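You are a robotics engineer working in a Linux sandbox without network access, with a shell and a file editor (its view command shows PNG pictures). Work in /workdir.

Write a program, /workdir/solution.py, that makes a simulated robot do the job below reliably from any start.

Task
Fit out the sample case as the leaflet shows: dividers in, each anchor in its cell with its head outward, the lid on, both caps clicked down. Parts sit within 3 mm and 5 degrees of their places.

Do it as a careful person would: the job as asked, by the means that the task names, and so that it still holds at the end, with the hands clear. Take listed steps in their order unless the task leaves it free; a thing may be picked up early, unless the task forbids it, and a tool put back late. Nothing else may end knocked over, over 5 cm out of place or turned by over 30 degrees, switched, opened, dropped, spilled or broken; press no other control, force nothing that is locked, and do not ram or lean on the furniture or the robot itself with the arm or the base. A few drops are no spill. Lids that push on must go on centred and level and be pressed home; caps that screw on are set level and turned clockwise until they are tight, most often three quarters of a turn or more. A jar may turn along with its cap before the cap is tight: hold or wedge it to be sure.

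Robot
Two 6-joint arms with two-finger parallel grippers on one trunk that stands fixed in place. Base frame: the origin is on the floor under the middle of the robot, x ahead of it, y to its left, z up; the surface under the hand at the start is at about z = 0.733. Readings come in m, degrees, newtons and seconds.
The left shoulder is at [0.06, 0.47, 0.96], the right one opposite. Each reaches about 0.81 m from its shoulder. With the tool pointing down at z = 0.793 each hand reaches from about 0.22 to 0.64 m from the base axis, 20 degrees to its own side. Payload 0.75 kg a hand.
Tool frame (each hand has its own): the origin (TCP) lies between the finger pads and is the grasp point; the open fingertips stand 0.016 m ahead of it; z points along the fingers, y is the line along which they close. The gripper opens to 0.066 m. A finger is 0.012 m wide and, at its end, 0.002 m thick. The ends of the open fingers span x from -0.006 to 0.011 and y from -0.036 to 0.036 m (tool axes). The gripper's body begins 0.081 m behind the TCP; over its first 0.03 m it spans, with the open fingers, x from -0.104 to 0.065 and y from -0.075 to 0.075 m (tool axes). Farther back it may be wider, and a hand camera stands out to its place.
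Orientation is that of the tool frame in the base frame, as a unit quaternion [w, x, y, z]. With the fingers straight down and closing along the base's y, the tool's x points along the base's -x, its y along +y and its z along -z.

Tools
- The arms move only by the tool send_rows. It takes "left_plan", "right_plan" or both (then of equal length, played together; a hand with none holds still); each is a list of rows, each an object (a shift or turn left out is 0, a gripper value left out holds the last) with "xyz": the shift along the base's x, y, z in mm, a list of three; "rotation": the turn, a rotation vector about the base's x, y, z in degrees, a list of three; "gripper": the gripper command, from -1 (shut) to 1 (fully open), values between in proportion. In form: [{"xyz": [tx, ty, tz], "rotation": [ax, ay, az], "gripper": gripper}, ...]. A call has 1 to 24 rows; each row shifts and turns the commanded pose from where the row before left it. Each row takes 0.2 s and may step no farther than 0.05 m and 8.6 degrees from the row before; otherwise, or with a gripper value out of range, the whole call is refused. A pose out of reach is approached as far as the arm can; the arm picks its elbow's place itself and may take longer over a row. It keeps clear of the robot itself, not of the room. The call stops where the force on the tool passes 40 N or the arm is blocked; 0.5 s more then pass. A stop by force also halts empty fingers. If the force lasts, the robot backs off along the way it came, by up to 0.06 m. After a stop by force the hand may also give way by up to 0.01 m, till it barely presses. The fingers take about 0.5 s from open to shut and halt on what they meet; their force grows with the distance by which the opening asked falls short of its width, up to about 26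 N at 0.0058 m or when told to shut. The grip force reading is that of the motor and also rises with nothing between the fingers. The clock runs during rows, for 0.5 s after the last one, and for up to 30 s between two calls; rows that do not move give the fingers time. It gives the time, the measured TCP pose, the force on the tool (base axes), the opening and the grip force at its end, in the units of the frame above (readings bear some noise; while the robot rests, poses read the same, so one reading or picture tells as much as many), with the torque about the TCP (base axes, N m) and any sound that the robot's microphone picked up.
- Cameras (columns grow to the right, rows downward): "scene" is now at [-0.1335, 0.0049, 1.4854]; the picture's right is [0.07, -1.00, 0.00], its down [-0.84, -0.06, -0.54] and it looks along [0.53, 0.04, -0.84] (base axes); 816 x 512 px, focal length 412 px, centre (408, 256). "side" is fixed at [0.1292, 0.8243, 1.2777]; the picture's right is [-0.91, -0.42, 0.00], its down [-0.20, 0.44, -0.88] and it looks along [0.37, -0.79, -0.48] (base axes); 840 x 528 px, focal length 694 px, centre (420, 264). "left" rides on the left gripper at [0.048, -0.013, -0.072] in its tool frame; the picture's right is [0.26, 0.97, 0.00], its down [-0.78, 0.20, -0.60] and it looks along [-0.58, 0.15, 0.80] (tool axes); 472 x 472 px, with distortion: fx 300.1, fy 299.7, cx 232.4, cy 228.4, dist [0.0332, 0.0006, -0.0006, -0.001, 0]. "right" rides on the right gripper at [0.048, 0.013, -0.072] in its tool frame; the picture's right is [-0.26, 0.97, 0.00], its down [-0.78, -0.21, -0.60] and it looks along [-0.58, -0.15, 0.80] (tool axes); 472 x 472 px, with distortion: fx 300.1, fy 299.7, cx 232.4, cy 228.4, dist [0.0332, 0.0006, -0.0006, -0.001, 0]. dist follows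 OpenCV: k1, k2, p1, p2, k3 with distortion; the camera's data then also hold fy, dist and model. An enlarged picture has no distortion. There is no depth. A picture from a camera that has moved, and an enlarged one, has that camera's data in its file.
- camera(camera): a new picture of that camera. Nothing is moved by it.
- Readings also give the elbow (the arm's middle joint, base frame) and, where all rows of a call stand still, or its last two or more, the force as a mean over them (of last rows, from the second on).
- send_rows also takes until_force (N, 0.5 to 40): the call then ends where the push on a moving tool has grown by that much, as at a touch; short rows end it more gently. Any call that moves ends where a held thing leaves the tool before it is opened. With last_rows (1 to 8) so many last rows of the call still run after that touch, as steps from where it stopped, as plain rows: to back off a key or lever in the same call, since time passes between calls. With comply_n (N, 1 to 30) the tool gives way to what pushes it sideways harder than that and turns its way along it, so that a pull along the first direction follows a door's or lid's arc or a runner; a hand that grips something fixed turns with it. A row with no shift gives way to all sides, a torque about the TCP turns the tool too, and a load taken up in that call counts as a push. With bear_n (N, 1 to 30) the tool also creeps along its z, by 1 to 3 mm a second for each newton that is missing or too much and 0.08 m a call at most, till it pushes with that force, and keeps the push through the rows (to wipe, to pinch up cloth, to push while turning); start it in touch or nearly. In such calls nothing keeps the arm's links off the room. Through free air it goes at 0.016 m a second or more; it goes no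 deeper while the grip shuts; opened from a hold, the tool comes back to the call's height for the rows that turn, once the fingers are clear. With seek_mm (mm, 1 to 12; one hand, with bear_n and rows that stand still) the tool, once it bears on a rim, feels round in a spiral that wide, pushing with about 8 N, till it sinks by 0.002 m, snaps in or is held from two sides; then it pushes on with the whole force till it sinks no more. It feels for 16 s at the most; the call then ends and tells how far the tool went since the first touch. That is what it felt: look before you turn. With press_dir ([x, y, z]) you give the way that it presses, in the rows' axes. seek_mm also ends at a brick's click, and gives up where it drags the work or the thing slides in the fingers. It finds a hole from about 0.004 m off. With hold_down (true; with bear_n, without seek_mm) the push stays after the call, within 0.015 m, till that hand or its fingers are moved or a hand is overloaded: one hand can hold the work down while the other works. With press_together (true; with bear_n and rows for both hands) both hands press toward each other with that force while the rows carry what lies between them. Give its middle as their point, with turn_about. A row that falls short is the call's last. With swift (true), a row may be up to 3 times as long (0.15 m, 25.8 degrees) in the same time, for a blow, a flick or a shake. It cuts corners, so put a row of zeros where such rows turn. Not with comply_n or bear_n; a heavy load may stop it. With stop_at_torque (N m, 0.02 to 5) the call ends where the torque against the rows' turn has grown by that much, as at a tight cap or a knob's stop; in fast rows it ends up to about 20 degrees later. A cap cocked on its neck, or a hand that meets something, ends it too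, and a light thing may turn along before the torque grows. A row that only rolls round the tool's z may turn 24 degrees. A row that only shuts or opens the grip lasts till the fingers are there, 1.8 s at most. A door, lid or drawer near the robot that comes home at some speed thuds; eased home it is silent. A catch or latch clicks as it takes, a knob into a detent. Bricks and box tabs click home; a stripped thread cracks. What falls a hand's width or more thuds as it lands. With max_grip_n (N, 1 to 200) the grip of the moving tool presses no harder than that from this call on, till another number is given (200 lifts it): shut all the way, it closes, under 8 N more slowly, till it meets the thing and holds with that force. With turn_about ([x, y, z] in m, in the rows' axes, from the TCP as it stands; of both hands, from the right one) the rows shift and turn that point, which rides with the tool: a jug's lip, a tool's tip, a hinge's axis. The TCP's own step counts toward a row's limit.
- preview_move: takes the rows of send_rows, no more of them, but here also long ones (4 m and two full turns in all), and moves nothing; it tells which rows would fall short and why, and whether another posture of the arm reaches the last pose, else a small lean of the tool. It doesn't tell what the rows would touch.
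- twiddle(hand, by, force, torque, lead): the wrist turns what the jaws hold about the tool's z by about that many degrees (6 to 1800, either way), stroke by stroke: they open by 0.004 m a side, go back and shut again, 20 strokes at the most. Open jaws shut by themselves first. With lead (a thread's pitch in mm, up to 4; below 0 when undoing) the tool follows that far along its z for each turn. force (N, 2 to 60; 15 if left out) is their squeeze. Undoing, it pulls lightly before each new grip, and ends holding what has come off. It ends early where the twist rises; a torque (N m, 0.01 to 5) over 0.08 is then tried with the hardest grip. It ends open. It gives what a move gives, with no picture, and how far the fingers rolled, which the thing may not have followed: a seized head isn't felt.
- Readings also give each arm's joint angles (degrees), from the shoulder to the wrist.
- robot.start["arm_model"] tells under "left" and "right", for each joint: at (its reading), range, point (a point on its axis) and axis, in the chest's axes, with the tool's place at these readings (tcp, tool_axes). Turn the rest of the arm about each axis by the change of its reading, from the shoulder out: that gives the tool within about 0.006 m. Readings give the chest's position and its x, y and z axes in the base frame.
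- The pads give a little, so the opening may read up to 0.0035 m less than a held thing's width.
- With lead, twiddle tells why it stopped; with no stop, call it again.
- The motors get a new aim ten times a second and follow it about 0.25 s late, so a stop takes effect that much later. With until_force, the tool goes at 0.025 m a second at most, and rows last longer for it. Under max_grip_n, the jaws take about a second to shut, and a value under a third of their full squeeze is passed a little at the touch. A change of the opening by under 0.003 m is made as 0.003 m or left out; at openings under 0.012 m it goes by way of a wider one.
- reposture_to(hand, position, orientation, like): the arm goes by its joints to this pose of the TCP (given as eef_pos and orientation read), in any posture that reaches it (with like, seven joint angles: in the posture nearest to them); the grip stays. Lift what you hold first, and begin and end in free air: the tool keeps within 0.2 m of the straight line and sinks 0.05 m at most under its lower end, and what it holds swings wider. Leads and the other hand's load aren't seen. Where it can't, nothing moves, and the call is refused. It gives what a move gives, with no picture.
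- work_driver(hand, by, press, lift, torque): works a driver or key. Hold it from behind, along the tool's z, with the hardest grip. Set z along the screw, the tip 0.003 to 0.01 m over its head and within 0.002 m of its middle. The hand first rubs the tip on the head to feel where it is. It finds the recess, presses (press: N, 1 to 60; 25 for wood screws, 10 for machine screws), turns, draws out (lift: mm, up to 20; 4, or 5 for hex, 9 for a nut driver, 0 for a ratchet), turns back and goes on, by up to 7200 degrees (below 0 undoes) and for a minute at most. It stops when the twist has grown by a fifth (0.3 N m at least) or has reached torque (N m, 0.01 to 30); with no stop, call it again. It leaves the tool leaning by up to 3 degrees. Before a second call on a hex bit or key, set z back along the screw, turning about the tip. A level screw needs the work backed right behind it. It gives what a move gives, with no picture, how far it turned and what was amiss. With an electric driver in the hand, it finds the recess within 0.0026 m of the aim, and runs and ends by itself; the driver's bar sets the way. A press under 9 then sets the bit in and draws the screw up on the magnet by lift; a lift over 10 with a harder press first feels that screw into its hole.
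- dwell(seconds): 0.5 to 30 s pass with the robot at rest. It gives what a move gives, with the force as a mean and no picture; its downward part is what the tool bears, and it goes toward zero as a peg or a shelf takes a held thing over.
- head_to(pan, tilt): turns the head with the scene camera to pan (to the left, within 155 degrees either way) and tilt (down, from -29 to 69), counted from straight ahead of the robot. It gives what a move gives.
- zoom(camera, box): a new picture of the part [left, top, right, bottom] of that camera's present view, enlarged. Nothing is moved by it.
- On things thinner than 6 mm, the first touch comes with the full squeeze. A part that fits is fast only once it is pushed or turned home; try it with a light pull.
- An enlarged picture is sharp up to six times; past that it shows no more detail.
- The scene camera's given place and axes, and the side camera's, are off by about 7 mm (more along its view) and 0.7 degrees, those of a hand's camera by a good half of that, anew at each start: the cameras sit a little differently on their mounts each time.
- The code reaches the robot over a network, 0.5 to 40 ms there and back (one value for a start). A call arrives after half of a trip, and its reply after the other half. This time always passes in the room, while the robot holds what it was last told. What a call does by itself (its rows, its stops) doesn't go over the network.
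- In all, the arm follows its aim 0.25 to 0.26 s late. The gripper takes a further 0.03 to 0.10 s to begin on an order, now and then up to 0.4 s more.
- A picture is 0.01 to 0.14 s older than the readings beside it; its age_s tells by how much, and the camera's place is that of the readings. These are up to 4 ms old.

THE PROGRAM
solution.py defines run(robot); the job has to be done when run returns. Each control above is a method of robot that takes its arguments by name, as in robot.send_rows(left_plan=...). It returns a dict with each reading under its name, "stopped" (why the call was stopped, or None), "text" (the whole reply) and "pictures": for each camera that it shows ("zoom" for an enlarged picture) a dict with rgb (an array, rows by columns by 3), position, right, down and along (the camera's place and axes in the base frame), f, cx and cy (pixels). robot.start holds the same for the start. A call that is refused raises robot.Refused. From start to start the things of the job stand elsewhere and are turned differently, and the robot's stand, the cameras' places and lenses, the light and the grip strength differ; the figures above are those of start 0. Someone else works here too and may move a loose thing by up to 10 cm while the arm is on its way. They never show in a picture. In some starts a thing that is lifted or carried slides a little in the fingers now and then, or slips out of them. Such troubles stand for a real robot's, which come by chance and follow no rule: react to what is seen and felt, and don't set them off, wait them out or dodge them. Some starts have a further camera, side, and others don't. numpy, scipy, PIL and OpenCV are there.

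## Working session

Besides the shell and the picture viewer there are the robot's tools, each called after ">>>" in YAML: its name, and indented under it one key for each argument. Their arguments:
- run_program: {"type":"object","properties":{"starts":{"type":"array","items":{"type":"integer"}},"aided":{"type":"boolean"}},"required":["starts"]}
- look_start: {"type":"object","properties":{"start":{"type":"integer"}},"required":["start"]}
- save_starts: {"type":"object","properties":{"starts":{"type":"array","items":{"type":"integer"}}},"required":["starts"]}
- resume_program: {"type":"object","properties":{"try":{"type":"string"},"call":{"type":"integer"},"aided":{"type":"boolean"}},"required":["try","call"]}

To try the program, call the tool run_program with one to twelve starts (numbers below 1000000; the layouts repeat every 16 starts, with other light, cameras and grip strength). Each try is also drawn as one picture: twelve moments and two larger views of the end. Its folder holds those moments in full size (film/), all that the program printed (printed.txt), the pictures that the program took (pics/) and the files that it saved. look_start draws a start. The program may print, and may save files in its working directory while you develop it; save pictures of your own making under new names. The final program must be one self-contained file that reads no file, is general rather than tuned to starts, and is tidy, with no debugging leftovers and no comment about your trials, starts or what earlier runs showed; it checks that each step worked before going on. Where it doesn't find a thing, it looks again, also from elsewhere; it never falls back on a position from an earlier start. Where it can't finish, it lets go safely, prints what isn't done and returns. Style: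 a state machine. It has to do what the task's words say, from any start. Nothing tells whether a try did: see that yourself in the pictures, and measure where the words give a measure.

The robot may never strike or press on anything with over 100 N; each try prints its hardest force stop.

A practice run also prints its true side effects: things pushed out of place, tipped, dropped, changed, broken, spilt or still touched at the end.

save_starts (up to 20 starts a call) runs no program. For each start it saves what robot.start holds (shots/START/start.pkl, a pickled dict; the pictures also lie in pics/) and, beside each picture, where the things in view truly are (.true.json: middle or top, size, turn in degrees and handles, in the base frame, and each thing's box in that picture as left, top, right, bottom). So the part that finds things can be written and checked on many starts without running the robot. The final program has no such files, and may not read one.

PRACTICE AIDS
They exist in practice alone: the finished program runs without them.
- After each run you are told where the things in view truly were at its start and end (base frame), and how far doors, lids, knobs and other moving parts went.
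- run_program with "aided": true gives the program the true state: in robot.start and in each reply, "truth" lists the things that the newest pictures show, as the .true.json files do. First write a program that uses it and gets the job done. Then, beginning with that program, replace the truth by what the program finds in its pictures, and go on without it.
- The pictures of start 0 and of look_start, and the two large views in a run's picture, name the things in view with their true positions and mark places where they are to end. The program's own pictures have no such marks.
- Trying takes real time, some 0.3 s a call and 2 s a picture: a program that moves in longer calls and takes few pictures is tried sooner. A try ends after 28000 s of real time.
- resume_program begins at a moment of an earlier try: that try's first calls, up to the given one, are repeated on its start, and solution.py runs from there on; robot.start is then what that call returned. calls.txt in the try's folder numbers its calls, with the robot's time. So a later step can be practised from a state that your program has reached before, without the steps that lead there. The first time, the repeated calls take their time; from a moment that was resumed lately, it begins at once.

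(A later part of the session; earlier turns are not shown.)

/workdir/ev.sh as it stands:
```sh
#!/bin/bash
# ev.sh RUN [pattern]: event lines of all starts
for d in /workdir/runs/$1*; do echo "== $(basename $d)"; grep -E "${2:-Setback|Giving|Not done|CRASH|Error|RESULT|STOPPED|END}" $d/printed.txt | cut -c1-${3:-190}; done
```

```bash
cd /workdir && ./ev.sh 024 "X roll" 200
```

```text
== 024_start1
 873 1114 X roll ax1 v1 gold hook  l lean 0 gap 3.5 want 3.6: 1.1(-0.2 4.7) 1.3(2.0 -0.4) 1.6(4.0 -0.5) end [2.1 1.6] case 0.0
 910 1158 X roll ax0 v2 gold dome  l lean 0 gap 3.5 want 3.0: -0.0(1.6 7.2) 0.7(1.2 -0.6) -0.3(5.1 -0.9) -0.5(6.8 -1.0) -0.3(11.8 -5.4) 0.0(12.7 -6.2) end [-0.3  0. ] case 0.1
 931 1182 X roll ax1 v0 gold stud  l lean 0 gap 0.0 want -3.6: -1.0(-0.1 7.4) -3.2(2.8 -0.3) end [ 1.4 -3.2] case 0.0
 963 1218 X roll ax1 v1 gold count l lean 0 gap 4.0 want 3.6: -0.1(0.3 5.9) 2.3(1.1 -0.1) 3.7(2.0 -0.4) end [0.  3.6] case 0.1
 993 1269 X roll ax1 v2 silver eye r lean 9 gap 3.5 want 3.6: 0.2(0.0 6.7) 1.1(1.6 -0.4) 3.5(4.6 -0.5) end [-1.   3.7] case 0.0
1032 1317 X roll ax0 v0 silver hoo r lean 9 gap 0.0 want -3.0: -0.5(-0.3 6.1) -0.6(-1.9 0.9) -0.9(-3.3 0.5) -1.2(-4.6 -0.0) -1.2(-6.0 -0.0) -0.9(-10.7 -0.6) end [-0.8  5.3] case 0.0
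1060 1351 X roll ax1 v1 silver dom r lean 0 gap 4.0 want -3.6: 0.4(0.9 5.8) -1.0(1.0 -0.5) -0.7(-2.0 -0.3) end [-0.4 -0.4] case 0.0
1089 1405 X roll ax1 v1 gold stud  l lean 0 gap 3.5 want 0.0: -3.2(-0.2 6.4) -0.5(0.5 -0.2) end [1.9 2.5] case 0.0
1124 1451 X roll ax1 v1 gold count l lean 0 gap 3.5 want 0.0: 4.2(0.5 6.0) 3.4(0.3 0.3) 1.9(-0.9 -1.5) -0.7(-2.5 -0.4) end [ 0.3 -0.8] case 0.0
1162 1510 X roll ax1 v0 silver eye r lean 9 gap 0.0 want 0.0: 3.9(-0.5 6.8) 3.7(-0.6 -0.4) 1.6(-2.6 -0.3) -0.9(-3.5 -0.4) -0.8(-4.0 -0.8) end [-1.1 -0.7] case 0.1
1192 1549 X roll ax1 v1 silver hoo r lean 9 gap 4.0 want 0.0: 5.3(-0.4 7.5) 3.6(1.9 1.6) 1.0(-0.2 1.5) 0.4(-0.5 1.2) end [-1.8 -0.4] case 0.1
1218 1586 X roll ax1 v0 silver stu r lean 0 gap 0.0 want 0.0: -3.1(0.3 7.1) -1.9(2.7 -0.4) -0.4(3.8 -0.7) end [-0.4  0.4] case 0.0
1252 1641 X roll ax1 v2 gold hook  l lean 0 gap 3.8 want 0.0: -4.5(0.3 6.4) -1.5(0.1 -0.3) 0.2(1.7 -0.2) end [3.  1.6] case 0.0
1283 1676 X roll ax1 v2 gold stud  l lean 0 gap 3.8 want 0.0: 2.5(-0.6 4.7) 1.5(0.6 -0.5) 0.8(-0.5 -0.1) -0.3(-1.3 -0.0) end [ 1.8 -2.9] case 0.0
1311 1721 X roll ax1 v0 gold stud  l lean 0 gap 0.0 want 0.0: -3.0(0.3 5.6) -0.8(0.8 0.3) end [2.5 2.7] case 0.0
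1349 1780 X roll ax1 v1 gold stud  l lean 0 gap 3.6 want 0.0: 2.6(-0.5 6.2) 2.2(0.6 -0.3) 1.1(-0.1 -0.2) -0.1(-0.9 -0.2) end [ 2.7 -0.7] case 0.1
== 024_start11
 873 1118 X roll ax0 v0 gold dome  l lean 0 gap 0.0 want 3.0: -0.5(0.4 6.5) -0.4(1.6 -0.2) -0.3(4.8 -0.8) -0.3(6.0 -1.4) -0.2(7.6 -2.1) -0.2(9.9 -2.3) end [-0.1  4.4] case 0.1
 903 1157 X roll ax1 v1 gold stud  l lean 0 gap 4.0 want -3.6: 0.6(0.1 5.5) -0.6(0.2 -0.1) -1.7(-0.6 -0.0) end [ 0.4 -3.9] case 0.0
 927 1184 X roll ax1 v1 gold count l lean 0 gap 4.0 want 3.6: 1.8(-0.0 5.9) 3.4(-0.4 -0.5) end [-0.5  2.9] case 0.0
 955 1218 X roll ax1 v0 silver eye l lean 9 gap 0.0 want 3.6: 0.9(0.6 5.9) -1.6(5.7 1.3) end [-0.2 -1.5] case 0.0
 997 1285 X roll ax0 v1 silver hoo r lean 17 gap 4.0 want -3.0: 1.0(-1.1 7.6) 1.0(-3.0 0.8) 1.0(-4.9 0.6) 0.8(-8.2 0.4) 0.8(-9.8 0.3) 0.8(-11.4 0.2) end [0.7 5. ] case 0.1
1023 1315 X roll ax1 v2 silver dom r lean 0 gap 4.0 want -3.6: 1.7(0.0 7.2) 0.1(4.6 -0.6) -3.6(-1.4 -0.4) end [ 0.5 -3.8] case 0.0
1061 1380 X roll ax1 v0 gold hook  l lean 9 gap 0.0 want 0.0: -4.4(-0.3 6.7) -2.4(1.6 1.0) -4.4(5.5 -1.0) -4.4(10.1 -3.5) end [ 0.5 -4.4] case 0.0
1091 1423 X roll ax1 v1 gold dome  l lean 0 gap 4.0 want 0.0: 4.4(-0.2 5.8) 4.2(-0.3 -0.1) 3.2(-0.8 0.1) 0.3(-2.2 0.1) end [0.5 1.7] case 0.0
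1119 1456 X roll ax1 v2 gold stud  l lean 0 gap 4.0 want 0.0: -4.2(-0.3 5.0) -1.3(0.1 0.1) 0.1(1.6 0.1) end [ 1.2 -0.5] case 0.0
1157 1507 X roll ax1 v0 gold count l lean 0 gap 0.0 want 0.0: 2.8(-0.5 5.1) 2.9(-0.6 -0.4) 0.9(-2.3 -0.0) -0.9(-3.7 -0.5) -1.3(-3.9 -0.7) 2.4(-1.6 -0.5) end [0.2 2.9] case 0.1
1192 1567 X roll ax1 v2 silver hoo r lean 9 gap 3.5 want 0.0: 5.0(0.2 5.3) 3.0(1.9 0.0) 1.1(-0.2 -0.2) 0.2(-1.3 -0.4) end [-0.6 -0.7] case 0.1
1222 1602 X roll ax1 v0 silver dom r lean 9 gap 0.0 want 0.0: -4.3(0.6 5.7) -4.3(1.8 0.4) -4.2(6.5 -1.4) -4.3(10.9 -2.5) end [ 0.1 -4.2] case 0.0
1248 1630 X roll ax1 v1 silver stu r lean 0 gap 4.0 want 0.0: -2.7(-0.3 6.3) -0.5(2.8 -0.4) end [0.2 0.2] case 0.0
1281 1688 X roll ax1 v1 gold hook  l lean 0 gap 3.5 want 0.0: -4.4(-0.2 6.5) -3.3(0.4 -0.6) 0.6(2.3 -0.5) end [1.3 1. ] case 0.0
1308 1724 X roll ax1 v1 gold count l lean 0 gap 3.5 want 0.0: 3.5(0.0 4.9) 3.2(-2.6 -0.1) 2.8(-3.4 0.2) end [0.4 2.9] case 0.1
1356 1791 X roll ax1 v0 silver hoo r lean 17 gap 0.0 want 0.0: 5.3(-0.7 6.2) 5.2(-0.3 1.0) 5.2(-6.8 0.3) 5.1(-9.9 -1.9) end [-0.8  5.1] case 0.0
1396 1856 X roll ax1 v1 silver dom l lean 9 gap 3.4 want 0.0: -4.3(-0.1 7.7) -2.0(0.3 0.8) 1.0(1.6 0.7) 1.0(1.6 0.7) -1.5(0.1 0.8) 1.1(1.6 0.8) end [0.  1.2] case 0.0
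1433 1909 X roll ax1 v1 gold count l lean 0 gap 3.4 want 0.0: 3.0(0.6 6.1) 1.9(0.7 -0.2) 0.5(-0.2 0.3) end [0.4 0.2] case 0.1
1475 1973 X roll ax1 v1 silver hoo r lean 17 gap 3.8 want 0.0: 5.2(0.3 8.3) 4.3(1.4 1.2) 1.5(-0.6 1.2) -0.8(-2.0 1.1) -0.9(-1.5 1.1) 2.3(-0.5 1.2) end [-1.3  5.1] case 0.0
1513 2044 X roll ax1 v2 silver hoo r lean 9 gap 3.8 want 0.0: 5.2(-0.9 5.4) 4.5(2.4 -0.4) 1.5(-0.6 -0.2) -0.4(-2.7 -0.4) end [-2.2 -0.6] case 0.0
== 024_start3
== 024_start4
 868 1172 X roll ax0 v0 gold dome  r lean 9 gap 0.0 want 3.0: -0.5(-0.4 5.5) -0.3(2.9 0.2) -0.2(3.9 0.1) -0.2(6.1 -0.0) -0.1(8.4 -0.4) 0.0(10.5 -1.4) end [ 0.  -0.6] case 0.0
 895 1203 X roll ax1 v1 gold stud  r lean 9 gap 4.2 want -3.6: -0.4(0.1 8.0) -3.3(-1.1 0.5) end [ 0.2 -4.3] case 0.0
 916 1227 X roll ax1 v1 gold count r lean 9 gap 4.2 want 3.6: 1.3(0.7 6.9) 0.6(2.6 0.0) end [-0.2  0.6] case 0.0
 959 1294 X roll ax0 v1 silver hoo l lean 0 gap 3.4 want -3.0: -0.1(-1.3 6.4) -0.1(-2.4 -0.5) -0.3(-2.6 -0.5) -0.7(-3.5 -0.6) -1.0(-6.4 -0.9) -1.4(-6.5 -0.9) end [-1.5 -0.3] case 0.2
 998 1358 X roll ax1 v2 gold eye a r lean 0 gap 3.8 want 0.0: -2.4(-0.5 4.9) -4.3(3.5 -0.5) -1.1(6.4 -0.7) -0.4(7.2 -1.4) end [0.2 0.8] case 0.0
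1029 1409 X roll ax1 v0 gold hook  l lean 0 gap 0.0 want 0.0: -4.4(0.2 5.0) -4.3(-0.4 -0.5) -2.4(0.7 -0.1) -0.1(4.4 -1.1) end [0.5 1.4] case 0.0
1065 1468 X roll ax1 v2 gold stud  r lean 0 gap 3.4 want 0.0: -4.9(0.8 6.6) -4.3(-1.0 -0.5) -1.9(2.4 0.2) 1.4(1.3 -0.2) 0.7(0.5 -0.6) end [0.4 0.7] case 0.0
1097 1521 X roll ax1 v1 silver eye l lean 0 gap 2.3 want 0.0: -4.0(-0.7 5.4) -3.9(-0.4 0.4) -3.3(1.1 -1.6) end [ 2.8 -4. ] case 0.0
1123 1558 X roll ax1 v0 silver dom l lean 0 gap 0.0 want 0.0: -4.5(-0.3 7.3) -2.8(-0.7 -0.0) -0.4(1.1 -0.1) end [ 0.6 -4.5] case 0.0
1153 1593 X roll ax1 v1 silver stu l lean 0 gap 4.2 want 0.0: -3.4(-0.1 6.1) -2.6(0.8 -0.2) -0.0(2.4 -0.5) end [0.7 0.2] case 0.0
1194 1662 X roll ax1 v1 gold hook  r lean 9 gap 3.0 want 0.0: -4.7(0.5 6.6) -4.2(-0.9 0.7) -0.3(2.1 0.9) end [ 0.7 -4.7] case 0.0
1223 1711 X roll ax1 v2 silver eye l lean 0 gap 4.2 want 0.0: -3.6(-0.1 5.1) -2.2(-0.9 0.5) 0.4(1.9 -0.2) end [2.5 0.3] case 0.1
1254 1745 X roll ax1 v2 silver hoo l lean 0 gap 4.2 want 0.0: 4.5(0.2 5.6) 1.9(-0.7 -0.4) 0.5(-1.8 -0.4) end [-1.9  4.6] case 0.0
1282 1782 X roll ax1 v1 silver dom l lean 0 gap 4.2 want 0.0: -4.6(-0.6 5.3) -3.2(-0.9 -0.3) -0.6(0.8 -0.3) end [0.1 0.9] case 0.0
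1332 1856 X roll ax1 v2 gold hook  r lean 0 gap 4.2 want 0.0: -4.8(-0.4 6.9) -3.9(-1.5 -0.1) -2.7(1.9 0.4) 1.1(4.3 -0.3) 1.1(4.1 -0.4) 0.5(3.6 -0.3) end [1.1 1. ] case 0.1
1364 1909 X roll ax1 v0 silver hoo l lean 0 gap 0.0 want 0.0: 4.5(-0.4 6.5) 1.8(-0.2 0.0) -1.3(-2.5 -0.5) -0.3(-2.0 -0.3) end [-2. -1.] case 0.0
== 024_start6
 758  963 X roll ax0 v0 gold dome  l lean 0 gap 0.0 want 3.0: 1.4(1.1 6.2) 1.6(0.9 -1.1) 1.7(1.8 -1.2) 2.3(5.0 -1.2) end [ 2.1 -4.3] case 0.0
 784  999 X roll ax1 v1 gold stud  l lean 0 gap 3.8 want -3.6: 0.0(0.9 6.7) -1.1(0.8 -0.8) -3.6(-0.9 -0.7) end [ 0.9 -3.5] case 0.0
 809 1029 X roll ax1 v1 gold count l lean 0 gap 3.8 want 3.6: -0.0(0.3 5.9) 2.0(0.5 -0.7) 3.8(1.6 -0.9) end [0.6 3.8] case 0.0
 845 1078 X roll ax1 v0 silver eye l lean 9 gap 0.0 want 3.6: -0.4(0.8 6.6) -0.3(1.1 -0.4) 1.1(3.4 -0.3) end [-0.7  3.3] case 0.0
 883 1130 X roll ax0 v1 silver hoo l lean -9 gap 3.8 want -3.0: -0.4(-0.5 7.7) -0.5(-0.5 -0.0) -0.6(-2.5 -0.2) -0.8(-3.4 0.2) -0.6(-4.9 0.5) -0.9(-6.1 0.4) end [-1.1  4.4] case 0.0
 906 1168 X roll ax1 v0 silver stu r lean 0 gap 0.0 want 3.6: 0.2(0.8 6.5) 0.4(1.6 -0.7) end [0.1 0.3] case 0.0
 944 1232 X roll ax1 v0 gold hook  l lean 9 gap 0.0 want 0.0: -5.6(0.3 5.6) -5.6(0.4 -0.6) -2.3(3.0 -0.6) -0.6(4.1 -1.2) end [ 0.  -0.3] case 0.0
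 970 1262 X roll ax1 v1 gold dome  l lean 0 gap 3.8 want 0.0: -4.4(-0.7 5.4) -3.4(0.4 -0.9) -0.5(2.3 -0.6) end [2.3 2.4] case 0.0
 993 1295 X roll ax1 v2 gold stud  l lean 0 gap 3.8 want 0.0: -2.9(0.2 6.1) -0.1(1.9 -0.8) end [ 1.2 -0.1] case 0.0
1032 1342 X roll ax1 v0 gold count l lean 0 gap 0.0 want 0.0: 4.4(-0.3 6.2) 4.3(0.5 -0.6) 2.5(-1.0 -0.1) -0.7(-3.9 -1.3) end [ 0.9 -0.7] case 0.0
1060 1383 X roll ax1 v1 silver eye l lean 17 gap 3.8 want 0.0: 4.4(-0.1 8.3) 3.2(0.9 0.6) -0.4(-0.8 0.7) end [-0.7 -1.5] case 0.0
1091 1438 X roll ax1 v2 silver hoo r lean 9 gap 3.5 want 0.0: 4.2(-0.4 6.0) 2.6(2.1 0.3) 0.1(-0.5 0.2) end [-1.4  4.7] case 0.0
1113 1464 X roll ax1 v0 silver dom r lean 0 gap 0.0 want 0.0: -1.8(-0.5 6.1) -0.7(1.9 -0.2) end [0.3 3.1] case 0.0
1146 1523 X roll ax1 v2 gold dome  l lean 0 gap 3.2 want 0.0: 2.2(0.6 6.7) 1.1(1.8 -1.0) -0.1(0.6 -0.6) end [ 1.9 -1.9] case 0.0
1183 1581 X roll ax1 v0 silver hoo r lean 9 gap 0.0 want 0.0: 4.4(-0.3 8.0) 4.1(0.2 0.9) 2.0(-1.2 1.3) -0.5(-2.7 0.8) end [-2.2 -1.7] case 0.0
1215 1628 X roll ax1 v1 silver dom l lean -9 gap 2.4 want 0.0: 3.1(0.2 6.9) 1.9(0.3 0.3) 0.8(-0.2 0.4) -0.7(-0.9 0.3) end [ 0.2 -2.3] case 0.0
1247 1677 X roll ax1 v2 silver dom r lean 0 gap 3.8 want 0.0: -2.4(-0.0 5.8) -0.0(0.8 -0.2) end [ 0.4 -2.9] case 0.0
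1289 1745 X roll ax1 v0 silver dom r lean -9 gap 0.0 want 0.0: -2.8(-0.2 6.6) -2.3(1.6 0.3) 0.5(3.6 0.3) end [ 0.  -2.9] case 0.0
1320 1800 X roll ax1 v1 silver dom r lean 0 gap 3.8 want 0.0: -2.9(-0.8 5.5) 0.6(0.6 -0.5) end [0.1 0.1] case 0.0
== 024_start7
 851 1126 X roll ax0 v2 gold dome  r lean 0 gap 4.1 want 3.0: 1.2(1.2 5.2) 1.7(0.8 -0.1) 2.3(2.1 -0.5) end [1.9 0. ] case 0.0
 873 1152 X roll ax1 v0 gold stud  r lean 9 gap 0.0 want -3.6: -0.6(-0.3 7.3) -0.8(-1.2 0.5) end [ 1.6 -0.5] case 0.0
 904 1188 X roll ax1 v1 gold count r lean 9 gap 4.1 want 3.6: 1.4(1.1 5.4) 1.1(0.2 0.2) end [-0.9  1.1] case 0.0
 944 1253 X roll ax0 v0 silver hoo l lean 0 gap 0.0 want -3.0: 0.2(-0.6 6.3) -0.0(-2.5 -0.7) -0.3(-4.5 -0.9) -0.4(-5.7 -1.0) -1.1(-6.9 -1.1) -1.9(-9.1 -1.3) end [-2.1 -0.1] case 0.1
 968 1287 X roll ax1 v1 silver dom l lean 0 gap 4.1 want -3.6: -0.8(0.1 5.8) -0.4(-2.5 -0.5) end [ 0.3 -0.4] case 0.1
1003 1345 X roll ax1 v2 gold hook  r lean 0 gap 4.2 want 0.0: -4.5(-0.1 4.9) -3.5(-2.7 0.5) -0.3(0.7 0.2) end [ 0.9 -4.5] case 0.0
1032 1393 X roll ax1 v0 silver eye l lean 0 gap 0.0 want 0.0: -3.8(-0.5 7.0) -3.7(0.3 0.3) -2.2(1.8 -1.0) end [ 2.2 -1.5] case 0.0
1058 1428 X roll ax1 v0 silver stu l lean 0 gap 0.0 want 0.0: -2.8(0.3 7.0) -0.9(-0.2 -0.5) -0.6(0.7 -0.6) end [-0.2 -0.8] case 0.0
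1104 1505 X roll ax1 v0 gold hook  r lean 0 gap 0.0 want 0.0: -4.5(0.3 6.5) -4.5(-0.0 0.7) -2.1(1.5 0.9) -4.7(8.9 -1.6) end [ 1.2 -4.6] case 0.0
1132 1550 X roll ax1 v1 silver hoo l lean 0 gap 2.5 want 0.0: 4.1(-0.0 6.1) 2.3(-2.4 0.1) -0.0(-3.7 -0.5) end [-2.8 -0.7] case 0.0
1176 1621 X roll ax1 v1 gold hook  r lean 9 gap 4.1 want 0.0: -4.7(0.2 6.7) -2.4(0.2 0.9) -1.1(0.8 0.9) -0.8(0.9 0.8) end [ 1.3 -4.6] case 0.0
1217 1697 X roll ax1 v2 gold hook  r lean 0 gap 4.5 want 0.0: -4.6(-0.8 6.7) -3.7(-0.6 -0.2) -1.3(1.9 0.1) 0.3(3.5 -0.2) end [1.8 1.2] case 0.0
== 024_start8
 797 1002 X roll ax0 v1 gold dome  l lean 0 gap 3.2 want 3.0: 1.1(0.8 6.2) 1.0(2.4 -0.6) 1.1(3.8 -0.7) 1.2(5.7 -0.8) 1.5(8.2 -1.1) 1.3(9.5 -1.1) end [1.4 0.2] case 0.1
 824 1041 X roll ax1 v2 gold stud  l lean 0 gap 3.2 want -3.6: 0.2(-0.3 5.6) 0.1(-0.2 -0.3) -0.9(-4.2 -0.3) end [ 1.4 -1.8] case 0.0
 846 1067 X roll ax1 v0 gold count l lean 0 gap 0.0 want 3.6: 0.2(0.5 7.1) 0.5(0.6 -0.4) end [-0.6  0.2] case 0.0
 885 1128 X roll ax0 v2 silver hoo r lean 9 gap 3.2 want -3.0: 1.1(-1.8 6.6) 2.2(-3.9 -0.2) 1.9(-3.8 -0.2) 1.7(-5.1 -0.2) 1.6(-6.5 -0.2) 0.4(-12.4 -5.9) end [0.4 4.5] case 0.1
 909 1157 X roll ax1 v0 silver dom r lean 0 gap 0.0 want -3.6: 0.0(-0.9 6.1) 0.0(0.4 -0.7) end [-0.3  0. ] case 0.0
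 947 1222 X roll ax1 v1 gold hook  l lean 0 gap 2.5 want 0.0: -4.7(-0.3 5.6) -4.6(1.0 -1.0) -4.6(5.4 -1.0) -4.6(9.1 -2.4) end [ 0.4 -4.7] case 0.0
 982 1278 X roll ax1 v2 silver eye r lean 17 gap 3.6 want 0.0: -4.0(0.9 4.8) -1.2(2.0 0.4) -3.4(6.0 -0.2) -0.6(9.0 -1.0) end [0.1 1.7] case 0.0
1012 1315 X roll ax1 v0 silver hoo r lean 9 gap 0.0 want 0.0: 4.5(0.5 6.3) 4.4(0.9 0.3) 3.4(-2.0 0.4) 1.2(-4.5 -0.2) end [-0.2  4.5] case 0.0
1040 1349 X roll ax1 v2 silver stu r lean 0 gap 4.0 want 0.0: 3.5(-0.4 6.1) 2.9(0.3 -0.6) 2.9(-5.3 -0.8) end [0.  2.9] case 0.0
1088 1426 X roll ax1 v2 gold hook  l lean 0 gap 3.4 want 0.0: -4.7(-0.4 5.5) -2.6(0.3 -0.3) -2.4(6.1 -0.6) 0.9(8.8 -1.6) 1.5(8.9 -1.6) 0.9(8.3 -1.4) end [0.  2.3] case 0.0
1128 1478 X roll ax1 v1 silver hoo l lean 9 gap 3.4 want 0.0: 4.4(0.9 7.3) 3.0(0.7 0.6) 2.0(-0.9 0.8) -1.7(-2.3 0.2) -1.7(-1.4 0.3) -0.2(-0.7 0.4) end [-0.4  4.6] case 0.0
1162 1534 X roll ax1 v0 silver stu r lean 0 gap 0.0 want 0.0: 2.9(0.5 6.0) 2.9(-0.3 -0.6) 1.5(-2.7 -0.4) 2.9(-8.3 -3.3) end [-0.2  2.9] case 0.0
1207 1611 X roll ax1 v2 silver hoo r lean 9 gap 3.0 want 0.0: 4.7(0.3 4.5) 3.9(1.7 -0.2) 0.9(-1.4 -0.3) 0.8(-1.5 -0.4) -0.4(-3.0 -0.6) end [-0.6 -0.7] case 0.0
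1230 1636 X roll ax1 v1 silver stu r lean 0 gap 3.0 want 0.0: 2.9(0.4 4.8) 0.6(0.8 -0.3) end [ 0.2 -3.2] case 0.0
1280 1713 X roll ax1 v2 silver stu r lean 0 gap 4.4 want 0.0: -3.5(0.4 6.1) -0.1(-0.2 -0.9) end [-0.3 -1.1] case 0.0
== 024_start9
 790 1012 X roll ax0 v1 gold dome  l lean 0 gap 3.2 want 3.0: -0.3(0.3 6.6) 0.0(2.4 -0.3) 0.2(2.8 -0.3) 0.5(4.9 -0.5) 0.9(6.2 -0.5) 1.5(6.8 -0.7) end [2.3 3.4] case 0.3
 819 1053 X roll ax1 v2 gold stud  l lean 0 gap 3.2 want -3.6: 0.1(0.0 5.9) -1.2(0.8 0.3) -2.8(-1.1 0.5) end [ 0.5 -3.5] case 0.0
 844 1082 X roll ax1 v0 gold count l lean 0 gap 0.0 want 3.6: 1.3(0.6 6.3) 2.4(1.7 0.4) 3.9(3.0 -0.0) end [-0.   3.8] case 0.0
 886 1146 X roll ax0 v2 silver hoo r lean 9 gap 4.4 want -3.0: 0.1(-0.8 5.2) 0.0(-3.2 0.3) -0.1(-4.9 0.4) -0.4(-6.8 0.3) -0.7(-9.4 -2.5) -0.6(-10.9 -4.6) end [-0.7  4.7] case 0.0
 914 1181 X roll ax1 v0 silver dom r lean 0 gap 0.0 want -3.6: 0.5(0.3 6.3) -0.1(1.2 0.2) -2.2(-1.2 0.4) end [0.5 1.2] case 0.0
 951 1240 X roll ax1 v1 gold hook  l lean -9 gap 3.4 want 0.0: -4.9(0.1 7.1) -3.6(1.3 1.0) 0.1(3.8 1.2) end [-0.2 -4.9] case 0.0
 977 1276 X roll ax1 v2 gold dome  l lean 0 gap 3.4 want 0.0: 3.2(0.1 6.9) 3.4(0.7 -0.2) 2.4(-7.4 -0.4) end [2.  0.4] case 0.0
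1000 1308 X roll ax1 v0 gold stud  l lean 0 gap 0.0 want 0.0: -3.1(0.3 6.9) -0.1(1.0 0.1) end [0.3 0.2] case 0.0
1029 1343 X roll ax1 v1 gold count l lean 0 gap 4.1 want 0.0: 4.1(-0.3 6.1) 2.1(0.1 0.2) 1.4(-0.2 -0.4) 0.2(-0.9 -0.1) end [0.2 0.1] case 0.1
1062 1392 X roll ax1 v2 silver eye r lean 17 gap 3.4 want 0.0: 4.5(0.3 5.4) 4.4(1.3 0.3) 3.0(-3.3 0.6) end [-0.8  4.8] case 0.0
1105 1462 X roll ax1 v0 silver hoo l lean 0 gap 0.0 want 0.0: 4.7(-0.2 6.2) 4.4(0.9 -0.1) 2.9(-0.6 0.2) -0.9(-3.3 -0.3) -1.1(-4.6 -1.2) 2.1(-3.1 -0.1) end [-0.1  4.7] case 0.1
1133 1508 X roll ax1 v2 silver stu r lean 0 gap 4.8 want 0.0: -2.7(0.8 6.7) -0.3(0.6 0.3) end [-1.   0.2] case 0.0
1165 1564 X roll ax1 v2 gold hook  l lean 0 gap 3.7 want 0.0: -5.0(0.1 5.9) -2.7(-0.1 0.0) 0.2(2.7 -0.1) end [0.9 1. ] case 0.0
1257 1701 X roll ax1 v1 silver eye l lean -9 gap 3.1 want 0.0: 5.3(-0.4 7.5) 5.2(2.1 2.3) 2.8(0.5 2.5) 0.4(-1.7 2.5) end [-0.6  0.1] case 0.0
1288 1744 X roll ax1 v1 silver hoo l lean 9 gap 3.1 want 0.0: 4.9(-0.3 6.8) 4.3(1.0 0.7) 1.3(-0.7 1.0) 0.1(-1.1 0.9) end [-0.3 -1. ] case 0.0
1325 1804 X roll ax1 v0 gold hook  l lean 9 gap 0.0 want 0.0: -5.0(-0.3 6.6) -3.1(1.1 1.0) -5.0(6.9 -1.6) -4.9(10.1 -3.2) end [ 1.  -5.1] case 0.0
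1368 1867 X roll ax1 v1 gold hook  l lean -9 gap 3.7 want 0.0: -4.9(0.2 7.0) -1.1(1.1 1.0) 1.4(-0.5 0.8) 1.0(-0.9 0.7) 0.8(-1.0 0.8) 0.7(-1.2 0.7) end [1.6 0.6] case 0.0
```

```bash
cd /workdir && cat tmp/t20.py; cat tmp/t22.py; cat src/70_parts.py
```

```text
import pickle,sys,numpy as np
from core import *
log=pickle.load(open(f'runs/{sys.argv[1]}/log.pkl','rb'))
def tpose(t): return shift(*np.array(t['centre']) * 1000) @ turn(z=t['yaw'] * DEG)
last={};t=0;H={}
for i,(n,k,o) in enumerate(log):
    t=o.get('time',t)
    T={x['name']:x for x in o.get('truth') or []}
    if 'wooden sample case' in T and o.get('pictures'):
        C=tpose(T['wooden sample case'])
        for nm,x in T.items():
            if 'anchor' in nm or 'case' in nm:
                L=inverse(C)@tpose(x) if 'anchor' in nm else C
                if 'anchor' in nm and (abs(L[0,3])>80 or abs(L[1,3])>90 or L[2,3]>-6): continue
                v=np.r_[L[:2,3].round(0),np.array(x['size'])*1000] if 'size' in x else L[:2,3].round(0)
                if nm not in last or np.abs(v-last[nm]).max()>(1.1 if 'anchor' in nm else .5): H.setdefault(nm,[]).append((i,int(t),*v.round().astype(int).tolist())); last[nm]=v
for k,v in H.items(): print(k,v[-14:])
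print(x)
import pickle,sys,numpy as np
np.set_printoptions(precision=1,suppress=True,linewidth=220)
log=pickle.load(open(f'runs/{sys.argv[1]}/log.pkl','rb'))
a,b=int(sys.argv[2]),int(sys.argv[3])
for i in range(a,b+1):
    n,k,o=log[i]
    if n=='send_rows':
        s='left' if 'left_plan' in k else 'right'; P=k[s+'_plan']
        X=np.array([r.get('xyz',[0,0,0]) for r in P]); R=np.array([r.get('rotation',[0,0,0]) for r in P])
        print(i,'%.1f'%o['time'],s[0],len(P),'cmd',X.sum(0),R.sum(0),'1st',X[0],[r['gripper'] for r in P if 'gripper' in r],'->',np.array(o[s+'_eef_pos'])*1000,'F',o[s+'_force'],'gap',o[s+'_finger_gap'],o['stopped'] and o['stopped'][:60])
    else:
        T={x['name']:x for x in o.get('truth') or []}
        if k.get('camera')=='scene': print(i,n,[(T[x]['centre'],T[x]['yaw'],T[x].get('tilt'),T[x]['foot_top_z']) for x in ['wooden sample case']+sys.argv[4:] if x in T])
# ---------------------------------------------------------------------------------------------- parts

HALF_TURN = turn(z=np.pi)
QUARTER_TURNS = [turn(z=k * np.pi / 2) for k in range(4)]
SLIDES = [shift(x=-5), shift(x=5)]
ANY_COLOUR = range(WOOD, PAPER)

Grasp = collections.namedtuple("Grasp", "pose width gap cost")
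Grasp.__doc__ = "The hand's pose in a part's frame, the part's width there, the opening to come with, and a handicap."


def pinch(point, yaw, lean=0, tilt=0, depth=3.0):
    """The hand's pose with its fingertips a little past a point. Angles in degrees.

    It leans about the line along which it closes; a tilt takes that line out of the level.
    """
    return (shift(*point) @ downward(yaw * DEG) @ turn(x=tilt * DEG) @ turn(y=lean * DEG)
            @ shift(z=depth) @ inverse(PINCH))


class Part(Body):
    """A thing on the table. Its pose counts only while it is found, and so is the thing that it lies in.

    pattern, height and turns tell how to search an overview for it, and lies how it may rest on a spot found so.
    seats are the poses in the case in which it is where it belongs; entry is the height over a seat at which it
    begins to go in, and slack how far the fingers open to leave it there.
    play is how far a look may correct its pose, strays are the ways in which it may have shifted unseen, and
    perches those in which it may have stuck over its seat.
    """

    pattern, height, turns, lies = None, 0, 36, [np.eye(4)]
    seats, symmetries, entry, slack = [], [np.eye(4)], 0, 14
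    play, strays, perches = spread(0.5, 0.5, rz=0.5), SLIDES, []

    def __init__(self, name, shape):
        super().__init__(name, shape)
        self.found = False
        self.bounds = Shape([(UNKNOWN, box(*zip(shape.low, shape.high)))]).wireframe(15)

    def known(self):
        return all(frame.found for frame in self.lineage() if isinstance(frame, Part))

    def middle(self):
        return apply(self.world(), (self.shape.low + self.shape.high) / 2)

    def corners(self, margin=0.0):
        return apply(self.world(), box(*zip(self.shape.low - margin, self.shape.high + margin)))

    def ends(self):
        """The points of the part that must be right when it goes into its seat."""
        return np.array([[self.shape.low[0], 0, 0], [self.shape.high[0], 0, 0]])

    def miss(self, seat):
        """How far the ends of a part that lies in the case are from their places in a seat."""
        return min((apply(self.pose, self.ends()) - apply(seat @ symmetry, self.ends())
                    for symmetry in self.symmetries), key=norm)

    def sits_in(self, seat):
        return isinstance(self.parent, Case) and self.found and np.abs(self.miss(seat)).max() < 2.6

    def seated(self):
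        return any(self.sits_in(seat) for seat in self.seats)

    def grasps(self, final):
        """The ways to take it: for putting it into its seat if final, else for setting it down elsewhere."""
        return []

    def hand_for(self, seat, grasp):
        """The pose of a hand that holds the part so, when the part is in its seat."""
        return seat @ grasp


class Leaflet(Part):
    pattern = [(ANY_COLOUR, [patch(222, 40)])]
    lies = [turn(z=k * np.pi / 2) @ shift(x=-40) for k in (-1, 1)]


class Case(Part):
    pattern, height, lies = [((FELT,), [patch(CASE_X - 14, CASE_Y - 14)])], 21, QUARTER_TURNS

    def grasps(self, final):
        spots = [((x, k * (CASE_Y - WALL / 2)), 0) for x in (-80, -50, -20, 20, 50, 80) for k in (-1, 1)]
        spots += [((k * (CASE_X - WALL / 2), y), 90) for y in (-66, -38, 38, 66) for k in (-1, 1)]
        return [Grasp(pinch((*point, RIM - depth), yaw + flip, lean), WALL, gap, abs(lean) / 100 + cost)
                for point, yaw in spots for flip in (0, 180) for lean in (0, -12, 12, -25, 25, -38)
                for depth, gap, cost in ((15, 26, 0), (5, 18, 1.5))]

    @staticmethod
    def viewpoints():
        """The poses of an open hand in which its camera looks into all the cells."""
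        return [Grasp(side @ shift(55 - 5.5 * lean, 0, 290) @ downward(0, lean * DEG), 0, FULL_GAP, abs(lean) / 100)
                for side in (np.eye(4), HALF_TURN) for lean in (0, 10, -10, -20)]

    @staticmethod
    def distances(points):
        """How far points of the case's frame lie outside its outline, seen from above."""
        sizes = np.abs(points[..., :2])
        return np.minimum(*[np.linalg.norm(np.maximum(sizes - half, 0), axis=-1)
                            for half in ([CASE_X, CASE_Y], [PIN_X + 9, 12])])


class Rack(Part):
    pattern = [((RED,), [patch(CROSS_HALF, 9, y=-52)]), ((WHITE,), [patch(LONG_HALF, 48, y=13)])]
    height, lies = 22, QUARTER_TURNS


class Divider(Part):
    symmetries, entry = [np.eye(4), HALF_TURN], RIM - FLOOR
    play = spread(0.5, 0.1, rx=0.3, rz=0.05)

    def __init__(self, rack, slot):
        self.cross = slot == 0
        if self.cross:
            super().__init__("cross divider", divider_shape(RED, CROSS_HALF, GROOVES, True))
            self.seats = [shift(z=FLOOR) @ turn(z=np.pi / 2)]
        else:
            super().__init__(f"long divider {slot}", divider_shape(WHITE, LONG_HALF, (0.0,), False))
            self.seats = [shift(y=y, z=FLOOR) for y in GROOVES]
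        self.pose, self.parent, self.found = shift(y=RACK_PITCH * (slot - 2), z=RACK_FLOOR), rack, True
        self.perches = [shift(z=(a + b) / 2) @ turn(y=(a - b) / (2 * self.shape.high[0]))
                        for a, b in itertools.product((0, 8, 16, 24), repeat=2)]

    def grasps(self, final):
        return [Grasp(pinch((x, 0, DIVIDER_HEIGHT - 11), yaw, lean), 3, 17, abs(lean) / 60 + abs(x) / 100)
                for x in ((0, -36, 36) if self.cross else (-20, 20, -40, 40))
                for yaw in (0, 180) for lean in (0, -10, 10, -20, 20, -30)]


class Anchor(Part):
    height, turns = 10, 24
    entry, slack = RIM - FLOOR, 3.2
    strays = SLIDES + [shift(y=-5), shift(y=5)]
    perches = [shift(y=y, z=z) @ turn(y=k * z / 60) for y in (-4, 4) for z, k in ((0, 0), (10, -1), (10, 1))]

    def __init__(self, metal, head):
        super().__init__(f"{METAL_NAME[metal]} {head} anchor", anchor_shape(metal, head))
        self.metal, self.pattern = metal, [((metal,), [patch(46, 4.5)])]
        self.round = head not in ("eye", "hook")
        self.waist = min(0, WASHER_AT[head] - 21)  # where it is best taken
        self.shank = WASHER_AT[head] - 16 - self.waist  # how much nearer to the head it can be taken
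        self.lies = [lying_anchor(head), HALF_TURN @ lying_anchor(head)]
        self.seats = [shift(CELL_X[metal], CELL_Y[head], FLOOR) @ self.lies[CELL_X[metal] < 0]]

    def sits_in(self, seat):
        return isinstance(self.parent, Case) and self.found and np.all(np.abs(self.miss(seat)) < [9, 13, 5])

    def off_centre(self):
        """How far it lies from the middle of its cell, along the cell and across it."""
        return self.miss(self.seats[0]).mean(axis=0)[:2]

    def grasps(self, final):
        if final:
            ways = [0], (0, -9, 9, -17, 17, -24, 24, -32), (0, -15, 15, -28, 28) if self.round else [0]
        else:
            ways = (0, -20, self.shank), range(-54, 37, 6), range(-45, 46, 5)
        return [Grasp(pinch((self.waist + x, 0, 0), yaw, lean, tilt, 3.5 - abs(tilt) / 30), 2 * SLEEVE_RADIUS,
                      30 - abs(tilt) / 4, abs(lean) / 100 + abs(tilt) / 30 + abs(x) / 60)
                for yaw, x, lean, tilt in itertools.product((0, 180), *ways)]

    def touches(self):
        """The ways to put the fingertips on top of it."""
        return [Grasp(pinch((self.waist, 0, SLEEVE_RADIUS + 5 * np.sin(abs(lean) * DEG)), yaw, lean, depth=0),
                      0, 0, abs(lean) / 40) for yaw in (0, 180) for lean in (0, -9, 9, -17, 17, -24, 24, -32)]

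    def hand_for(self, seat, grasp):
        """A round anchor is rolled so that the hand has no tilt."""
        return seat @ turn(x=-np.arctan(grasp[2, 1] / grasp[1, 1]) if self.round else 0) @ grasp


class Lid(Part):
    pattern = [((RED,), [patch(LID_X, 2, y=k * (LID_Y - 4)) for k in (-1, 1)]
                + [patch(2, LID_Y, x=k * (LID_X - 4)) for k in (-1, 1)])]
    height, turns = 3, 90
    pane = Shape([(UNKNOWN, box((0.5 - LID_X, LID_X - 0.5), (0.5 - LID_Y, LID_Y - 0.5), (0.5, LID_PANE - 0.1)))])
    seats, symmetries, entry, slack = [shift(z=RIM)], [np.eye(4), HALF_TURN], PIN_TOP - RIM, 18
    perches = [shift(z=(a + b) / 2) @ turn(y=(a - b) / (2 * PIN_X))
               for a, b in itertools.product((0, PIN_TOP - RIM), repeat=2)]

    def grasps(self, final):
        ways = [(90, 2 * HANDLE_X, 32, 0), (0, 2 * HANDLE_Y, FULL_GAP, 1)]
        return [Grasp(pinch((0, 0, HANDLE_TOP - 9), yaw + flip, lean), width, gap, cost + abs(lean) / 60)
                for yaw, width, gap, cost in ways for flip in (0, 180) for lean in range(-48, 37, 6)]


class Cap(Part):
    pattern, height, turns = [((BLACK,), [lathe([(0, 8)], 2)])], 10, 1
    seats = [shift(x=k * PIN_X, z=RIM + LID_PANE) for k in (-1, 1)]
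    symmetries, entry = [turn(z=yaw * DEG) for yaw in range(0, 360, 30)], PIN_TOP - RIM - LID_PANE
    play, perches = spread(0.5, 0.5), [shift(z=z) for z in (0, 5, 10)]

    def ends(self):
        return np.array([[0, 0, 0], [0, 0, 10]])

    def sits_in(self, seat):
        return isinstance(self.parent, Case) and self.found and np.all(np.abs(self.miss(seat)) < [3.5, 3.5, 9])

    def grasps(self, final):
        return [Grasp(pinch((0, 0, 10), yaw, lean), 2 * CAP_RADIUS, 36, abs(lean) / 50)
                for yaw in range(0, 360, 15) for lean in ((0, -12, 12, -24) if final else range(-55, 41, 5))]

    def touches(self):
        """The ways to put the fingertips on top of it."""
        return [Grasp(pinch((0, 0, CAP_HEIGHT), yaw, lean, depth=0), 0, 0, abs(lean) / 15)
                for yaw in range(0, 360, 15) for lean in (0, -10, 10, -20, 20)]
```

```bash
cd /workdir && cat src/20_models.py
```

```text
# --------------------------------------------------------------------------------------------- models

TABLE, WOOD, FELT, RED, WHITE, BLACK, GOLD, SILVER, BRASS, RACK, PAPER, UNKNOWN = range(12)

CASE_X, CASE_Y, WALL = 117.5, 96.5, 8.0
FLOOR, RIM = 6.0, 36.0
PIN_X, PIN_TOP = 126.5, 49.7
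CROSS_HALF, LONG_HALF, DIVIDER_HEIGHT = 91.0, 112.0, 29.0
GROOVES = (-54.0, -18.0, 18.0, 54.0)
RACK_PITCH, RACK_FLOOR = 26.0, 9.0
LID_X, LID_Y, LID_FRAME, LID_HEIGHT, LID_PANE = 135.5, 96.5, 8.0, 4.2, 3.5
HANDLE_X, HANDLE_Y, HANDLE_TOP = 5.9, 30.0, 22.7
CAP_RADIUS, CAP_HEIGHT = 10.0, 17.7
SLEEVE_RADIUS, WASHER_RADIUS = 7.0, 12.0
FINGERTIP, FULL_GAP = 16.0, 66.0
USUAL_TABLE_HEIGHT = 733.0

# The leaflet's plan, seen from the labelled side: x to the right, y to the back.
CELL_X = {GOLD: -55.5, SILVER: 55.5}
CELL_Y = {"eye": 72.0, "hook": 36.0, "dome": 0.0, "stud": -36.0, "countersunk": -72.0}
METAL_NAME = {GOLD: "gold", SILVER: "silver"}
WASHER_AT = {"eye": 10.4, "hook": 10.4, "dome": 27.0, "stud": 31.0, "countersunk": 47.0}


class Shape:
    """A union of convex pieces, each given as (colour, corner points)."""

    def __init__(self, pieces):
        points, planes, edges, first_plane, middles = [], [], [], [], []
        for number, (_, corners) in enumerate(pieces):
            hull = ConvexHull(corners)
            _, first, face = np.unique(hull.equations.round(4) + 0.0, axis=0, return_index=True,
                                       return_inverse=True)
            face = face.ravel() + len(planes)
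            for here, corner in itertools.product(range(len(face)), range(3)):
                there = hull.neighbors[here, corner]
                if here < there and face[here] != face[there]:
                    ends = np.delete(hull.simplices[here], corner) + len(points)
                    edges.append([*ends, face[here], face[there], number])
            first_plane.append(len(planes))
            planes.extend(hull.equations[first])
            points.extend(corners)
            middles.append(np.mean(corners, axis=0))
        self.points, self.planes, self.edges = np.array(points, float), np.array(planes), np.array(edges)
        self.first_plane, self.middles = np.array(first_plane), np.array(middles)
        self.colours = np.array([colour for colour, _ in pieces])
        self.pieces = [np.array(corners, float) for _, corners in pieces]
        self.low, self.high = self.points.min(axis=0), self.points.max(axis=0)

    def hit(self, origin, rays):
        """How far along each ray the shape is met (inf if it isn't), and the colour there."""
        depth, colour = np.full(len(rays), np.inf), np.zeros(len(rays), int)
        rays = np.where(np.abs(rays) < 1e-9, 1e-9, rays)
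        a, b = (self.low - origin) / rays, (self.high - origin) / rays
        near = np.flatnonzero(np.minimum(a, b).max(axis=1) <= np.maximum(a, b).min(axis=1))
        if len(near):
            rate = (rays[near] @ self.planes[:, :3].T + 1e-12).astype(np.float32)
            reach = -(self.planes[:, :3] @ origin + self.planes[:, 3]).astype(np.float32) / rate
            enter = np.maximum.reduceat(np.where(rate < 0, reach, -np.inf), self.first_plane, axis=1)
            leave = np.minimum.reduceat(np.where(rate > 0, reach, np.inf), self.first_plane, axis=1)
            enter[(enter > leave) | (enter < 1.0)] = np.inf
            depth[near], colour[near] = enter.min(axis=1), self.colours[enter.argmin(axis=1)]
        return depth, colour

    def distance(self, points, limit):
        """About how near the nearest of the points comes to the shape, if that is under the limit."""
        points = points[np.all((points > self.low - limit) & (points < self.high + limit), axis=1)]
        heights = points @ self.planes[:, :3].T + self.planes[:, 3]
        return np.maximum.reduceat(heights, self.first_plane, axis=1).min(initial=limit)

    def wireframe(self, spacing):
        """Points along the edges."""
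        return np.vstack([np.linspace(a, b, int(norm(b - a) / spacing) + 2) for a, b in self.points[self.edges[:, :2]]])


class Body(Frame):
    """A thing with a shape, and perhaps with a pane, the shape of a part that can be seen through."""

    pane = None

    def __init__(self, name, shape, pose=None, parent=None):
        super().__init__(pose, parent)
        self.name, self.shape = name, shape


def box(xs, ys, zs):
    return np.array(list(itertools.product(xs, ys, zs)), float)


def lathe(profile, axis, sides=20):
    """A solid of revolution about x (axis 0) or z (axis 2), from (height, radius) pairs."""
    angles = np.arange(sides) * 2 * np.pi / sides
    grow = 2 / (1 + np.cos(np.pi / sides)) if sides > 6 else 1.0
    rings = [[h, grow * r * np.cos(a), grow * r * np.sin(a)] for h, r in profile for a in angles]
    return np.roll(rings, axis, axis=1)


def plate(outline):
    return np.array([[x, y, z] for x, z in outline for y in (-1.5, 1.5)], float)


def case_shape():
    inner_x, inner_y, heights = CASE_X - WALL, CASE_Y - WALL, (FLOOR, RIM)
    pieces = [(WOOD, box((-CASE_X, CASE_X), (-CASE_Y, CASE_Y), (0, FLOOR - 0.1))),
              (FELT, box((-inner_x - 3, inner_x + 3), (-inner_y - 3, inner_y + 3), (1, FLOOR)))]
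    stops = (-inner_y - 5,) + GROOVES + (inner_y + 5,)
    for s in (-1, 1):
        pieces += [(WOOD, box((-CASE_X, CASE_X), (s * (inner_y + 3), s * CASE_Y), heights)),
                   (WOOD, box((s * (inner_x + 3), s * CASE_X), (-CASE_Y, CASE_Y), heights)),
                   (WOOD, box((s * CASE_X, s * (PIN_X + 9)), (-12, 12), (0, RIM))),
                   (BRASS, lathe([(RIM, 4), (PIN_TOP - 1.5, 4), (PIN_TOP, 2.5)], 2) + [s * PIN_X, 0, 0])]
        pieces += [(WOOD, box((t * 1.9, t * inner_x), (s * inner_y, s * (inner_y + 3)), heights))
                   for t in (-1, 1)]
        pieces += [(WOOD, box((s * inner_x, s * (inner_x + 3)), (a + 1.9, b - 1.9), heights))
                   for a, b in zip(stops, stops[1:])]
    return Shape(pieces)


def divider_shape(colour, half, slots, slots_up):
    """A divider along x, with the middle of its lower edge at the origin."""
    top, middle = DIVIDER_HEIGHT, DIVIDER_HEIGHT / 2
    outlines = [[(-half, middle), (-half, 1.5), (1.5 - half, 0), (half - 1.5, 0), (half, 1.5), (half, middle)]]
    stops = (-half - 1.9,) + slots + (half + 1.9,)
    for a, b in zip(stops, stops[1:]):
        a, b = a + 1.9, b - 1.9
        outlines.append([(a, middle), (a, top - 2.5), (a + 1.5, top), (b - 1.5, top), (b, top - 2.5), (b, middle)])
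    return Shape([(colour, plate([(x, z if slots_up else top - z) for x, z in outline])) for outline in outlines])


def rack_shape():
    """The rack's slots run along x; the cross divider's slot lies at its -y end."""
    pieces = [(RACK, box((-75, 75), (-64, 64), (0, RACK_FLOOR)))]
    stops = [-66] + [RACK_PITCH * i for i in range(-2, 3)] + [66]
    for x, (a, b) in itertools.product((-60, 60), zip(stops, stops[1:])):
        pieces.append((RACK, box((x - 10, x + 10), (a + 2, b - 2), (RACK_FLOOR, RACK_FLOOR + 9))))
    return Shape(pieces)


def lid_shape():
    pieces = [(BLACK, box((-HANDLE_X, HANDLE_X), (-HANDLE_Y, HANDLE_Y), (LID_PANE, HANDLE_TOP)))]
    for s in (-1, 1):
        pieces.append((RED, box((-LID_X, LID_X), (s * (LID_Y - LID_FRAME), s * LID_Y), (0, LID_HEIGHT))))
        pieces += [(RED, box((s * (LID_X - LID_FRAME), s * LID_X), (t * 14, t * LID_Y), (0, LID_HEIGHT)))
                   for t in (-1, 1)]
    return Shape(pieces)


def cap_shape():
    return Shape([(BLACK, lathe([(0, CAP_RADIUS), (CAP_HEIGHT - 2.5, CAP_RADIUS), (CAP_HEIGHT, 7)], 2, 32))])


def anchor_shape(metal, head):
    """An anchor along x, with its middle at the origin and its head toward +x."""
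    at, tail = WASHER_AT[head], -49.5 if head in ("eye", "hook") else -49.0
    solids = [lathe([(tail, SLEEVE_RADIUS), (tail + 12, 5.5)], 0),
              lathe([(tail + 12, SLEEVE_RADIUS), (at, SLEEVE_RADIUS)], 0)]
    if head == "countersunk":
        solids.append(lathe([(at - 6, SLEEVE_RADIUS), (at, WASHER_RADIUS), (at + 2, WASHER_RADIUS)], 0))
    else:
        solids += [lathe([(at, WASHER_RADIUS), (at + 2.2, WASHER_RADIUS)], 0),
                   lathe([(at + 2.2, 9.0), (at + 10, 9.0)], 0, 12)]
    if head == "stud":
        solids.append(lathe([(41, 4.7), (47.5, 4.7), (49, 3.5)], 0, 12))
    elif head == "dome":
        solids.append(lathe([(37, 8), (41, 8), (44, 7.4), (46.6, 5.7), (48.4, 3.1), (49, 0.8)], 0, 12))
    elif head != "countersunk":
        solids.append(lathe([(20, 3.5), (25, 3.5)], 0, 8))
        section = lathe([(0, 3.3)], 0, 10) + [0, -10.5, 0]
        angles = np.linspace(-60, 170, 11) if head == "hook" else np.linspace(0, 360, 16)
        rings = [apply(shift(x=34.7) @ turn(z=(a + 90) * DEG), section) for a in angles]
        solids += [np.vstack(pair) for pair in zip(rings, rings[1:])]
    return Shape([(metal, solid) for solid in solids])


def lying_anchor(head):
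    """The pose of an anchor that rests on its tail and its washer, over the spot under its middle."""
    slope = (WASHER_RADIUS - SLEEVE_RADIUS) / (WASHER_AT[head] + 49)
    return shift(z=SLEEVE_RADIUS + 49 * slope) @ turn(y=-np.arctan(slope))


def finger_shape(side, colour, margin=0.0):
    """A finger in the tool's axes, with the inner edge of its tip at y = 0."""
    sections = [(-margin, 0.5, 10.4, 0.0, 2.0), (52, -18.3, 20.8, 5.2, 24.6)]
    if margin:
        sections += [(62, -31, 26, 6.0, 31), (80, -31, 26, 7.5, 31)]
    return Shape([(colour, np.vstack([box((x0 - margin, x1 + margin), (side * (y0 - margin), side * (y1 + margin)),
                                          [FINGERTIP - h]) for h, x0, x1, y0, y1 in sections]))])


def palm_shape():
    return Shape([(UNKNOWN, box((-22, 22), (-78, 78), (-95, -66))),
                  (UNKNOWN, box((-38, 38), (-30, 30), (-225, -90))),
                  (UNKNOWN, box((-118, -30), (-24, 24), (-132, -86))),
                  (UNKNOWN, box((22, 66), (-24, 24), (-115, -69)))])


def forearm_shape():
    """From the wrist, at the origin, along x to the elbow."""
    return Shape([(UNKNOWN, box((-30, 320), (-40, 40), (-35, 35)))])


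def platform_shape():
    """The plate on which the arms stand, in the base frame."""
    return Shape([(UNKNOWN, box((-60, 178), (-640, 640), (790, 833)))])


def leaflet_shape():
    """The board leans toward +x. Only its lower part is seen against the table."""
    return Shape([(colour, apply(turn(y=32 * DEG), box((0, 4), (-212, 212), heights)))
                  for colour, heights in ((PAPER, (0, 110)), (UNKNOWN, (110, 304)))])
```

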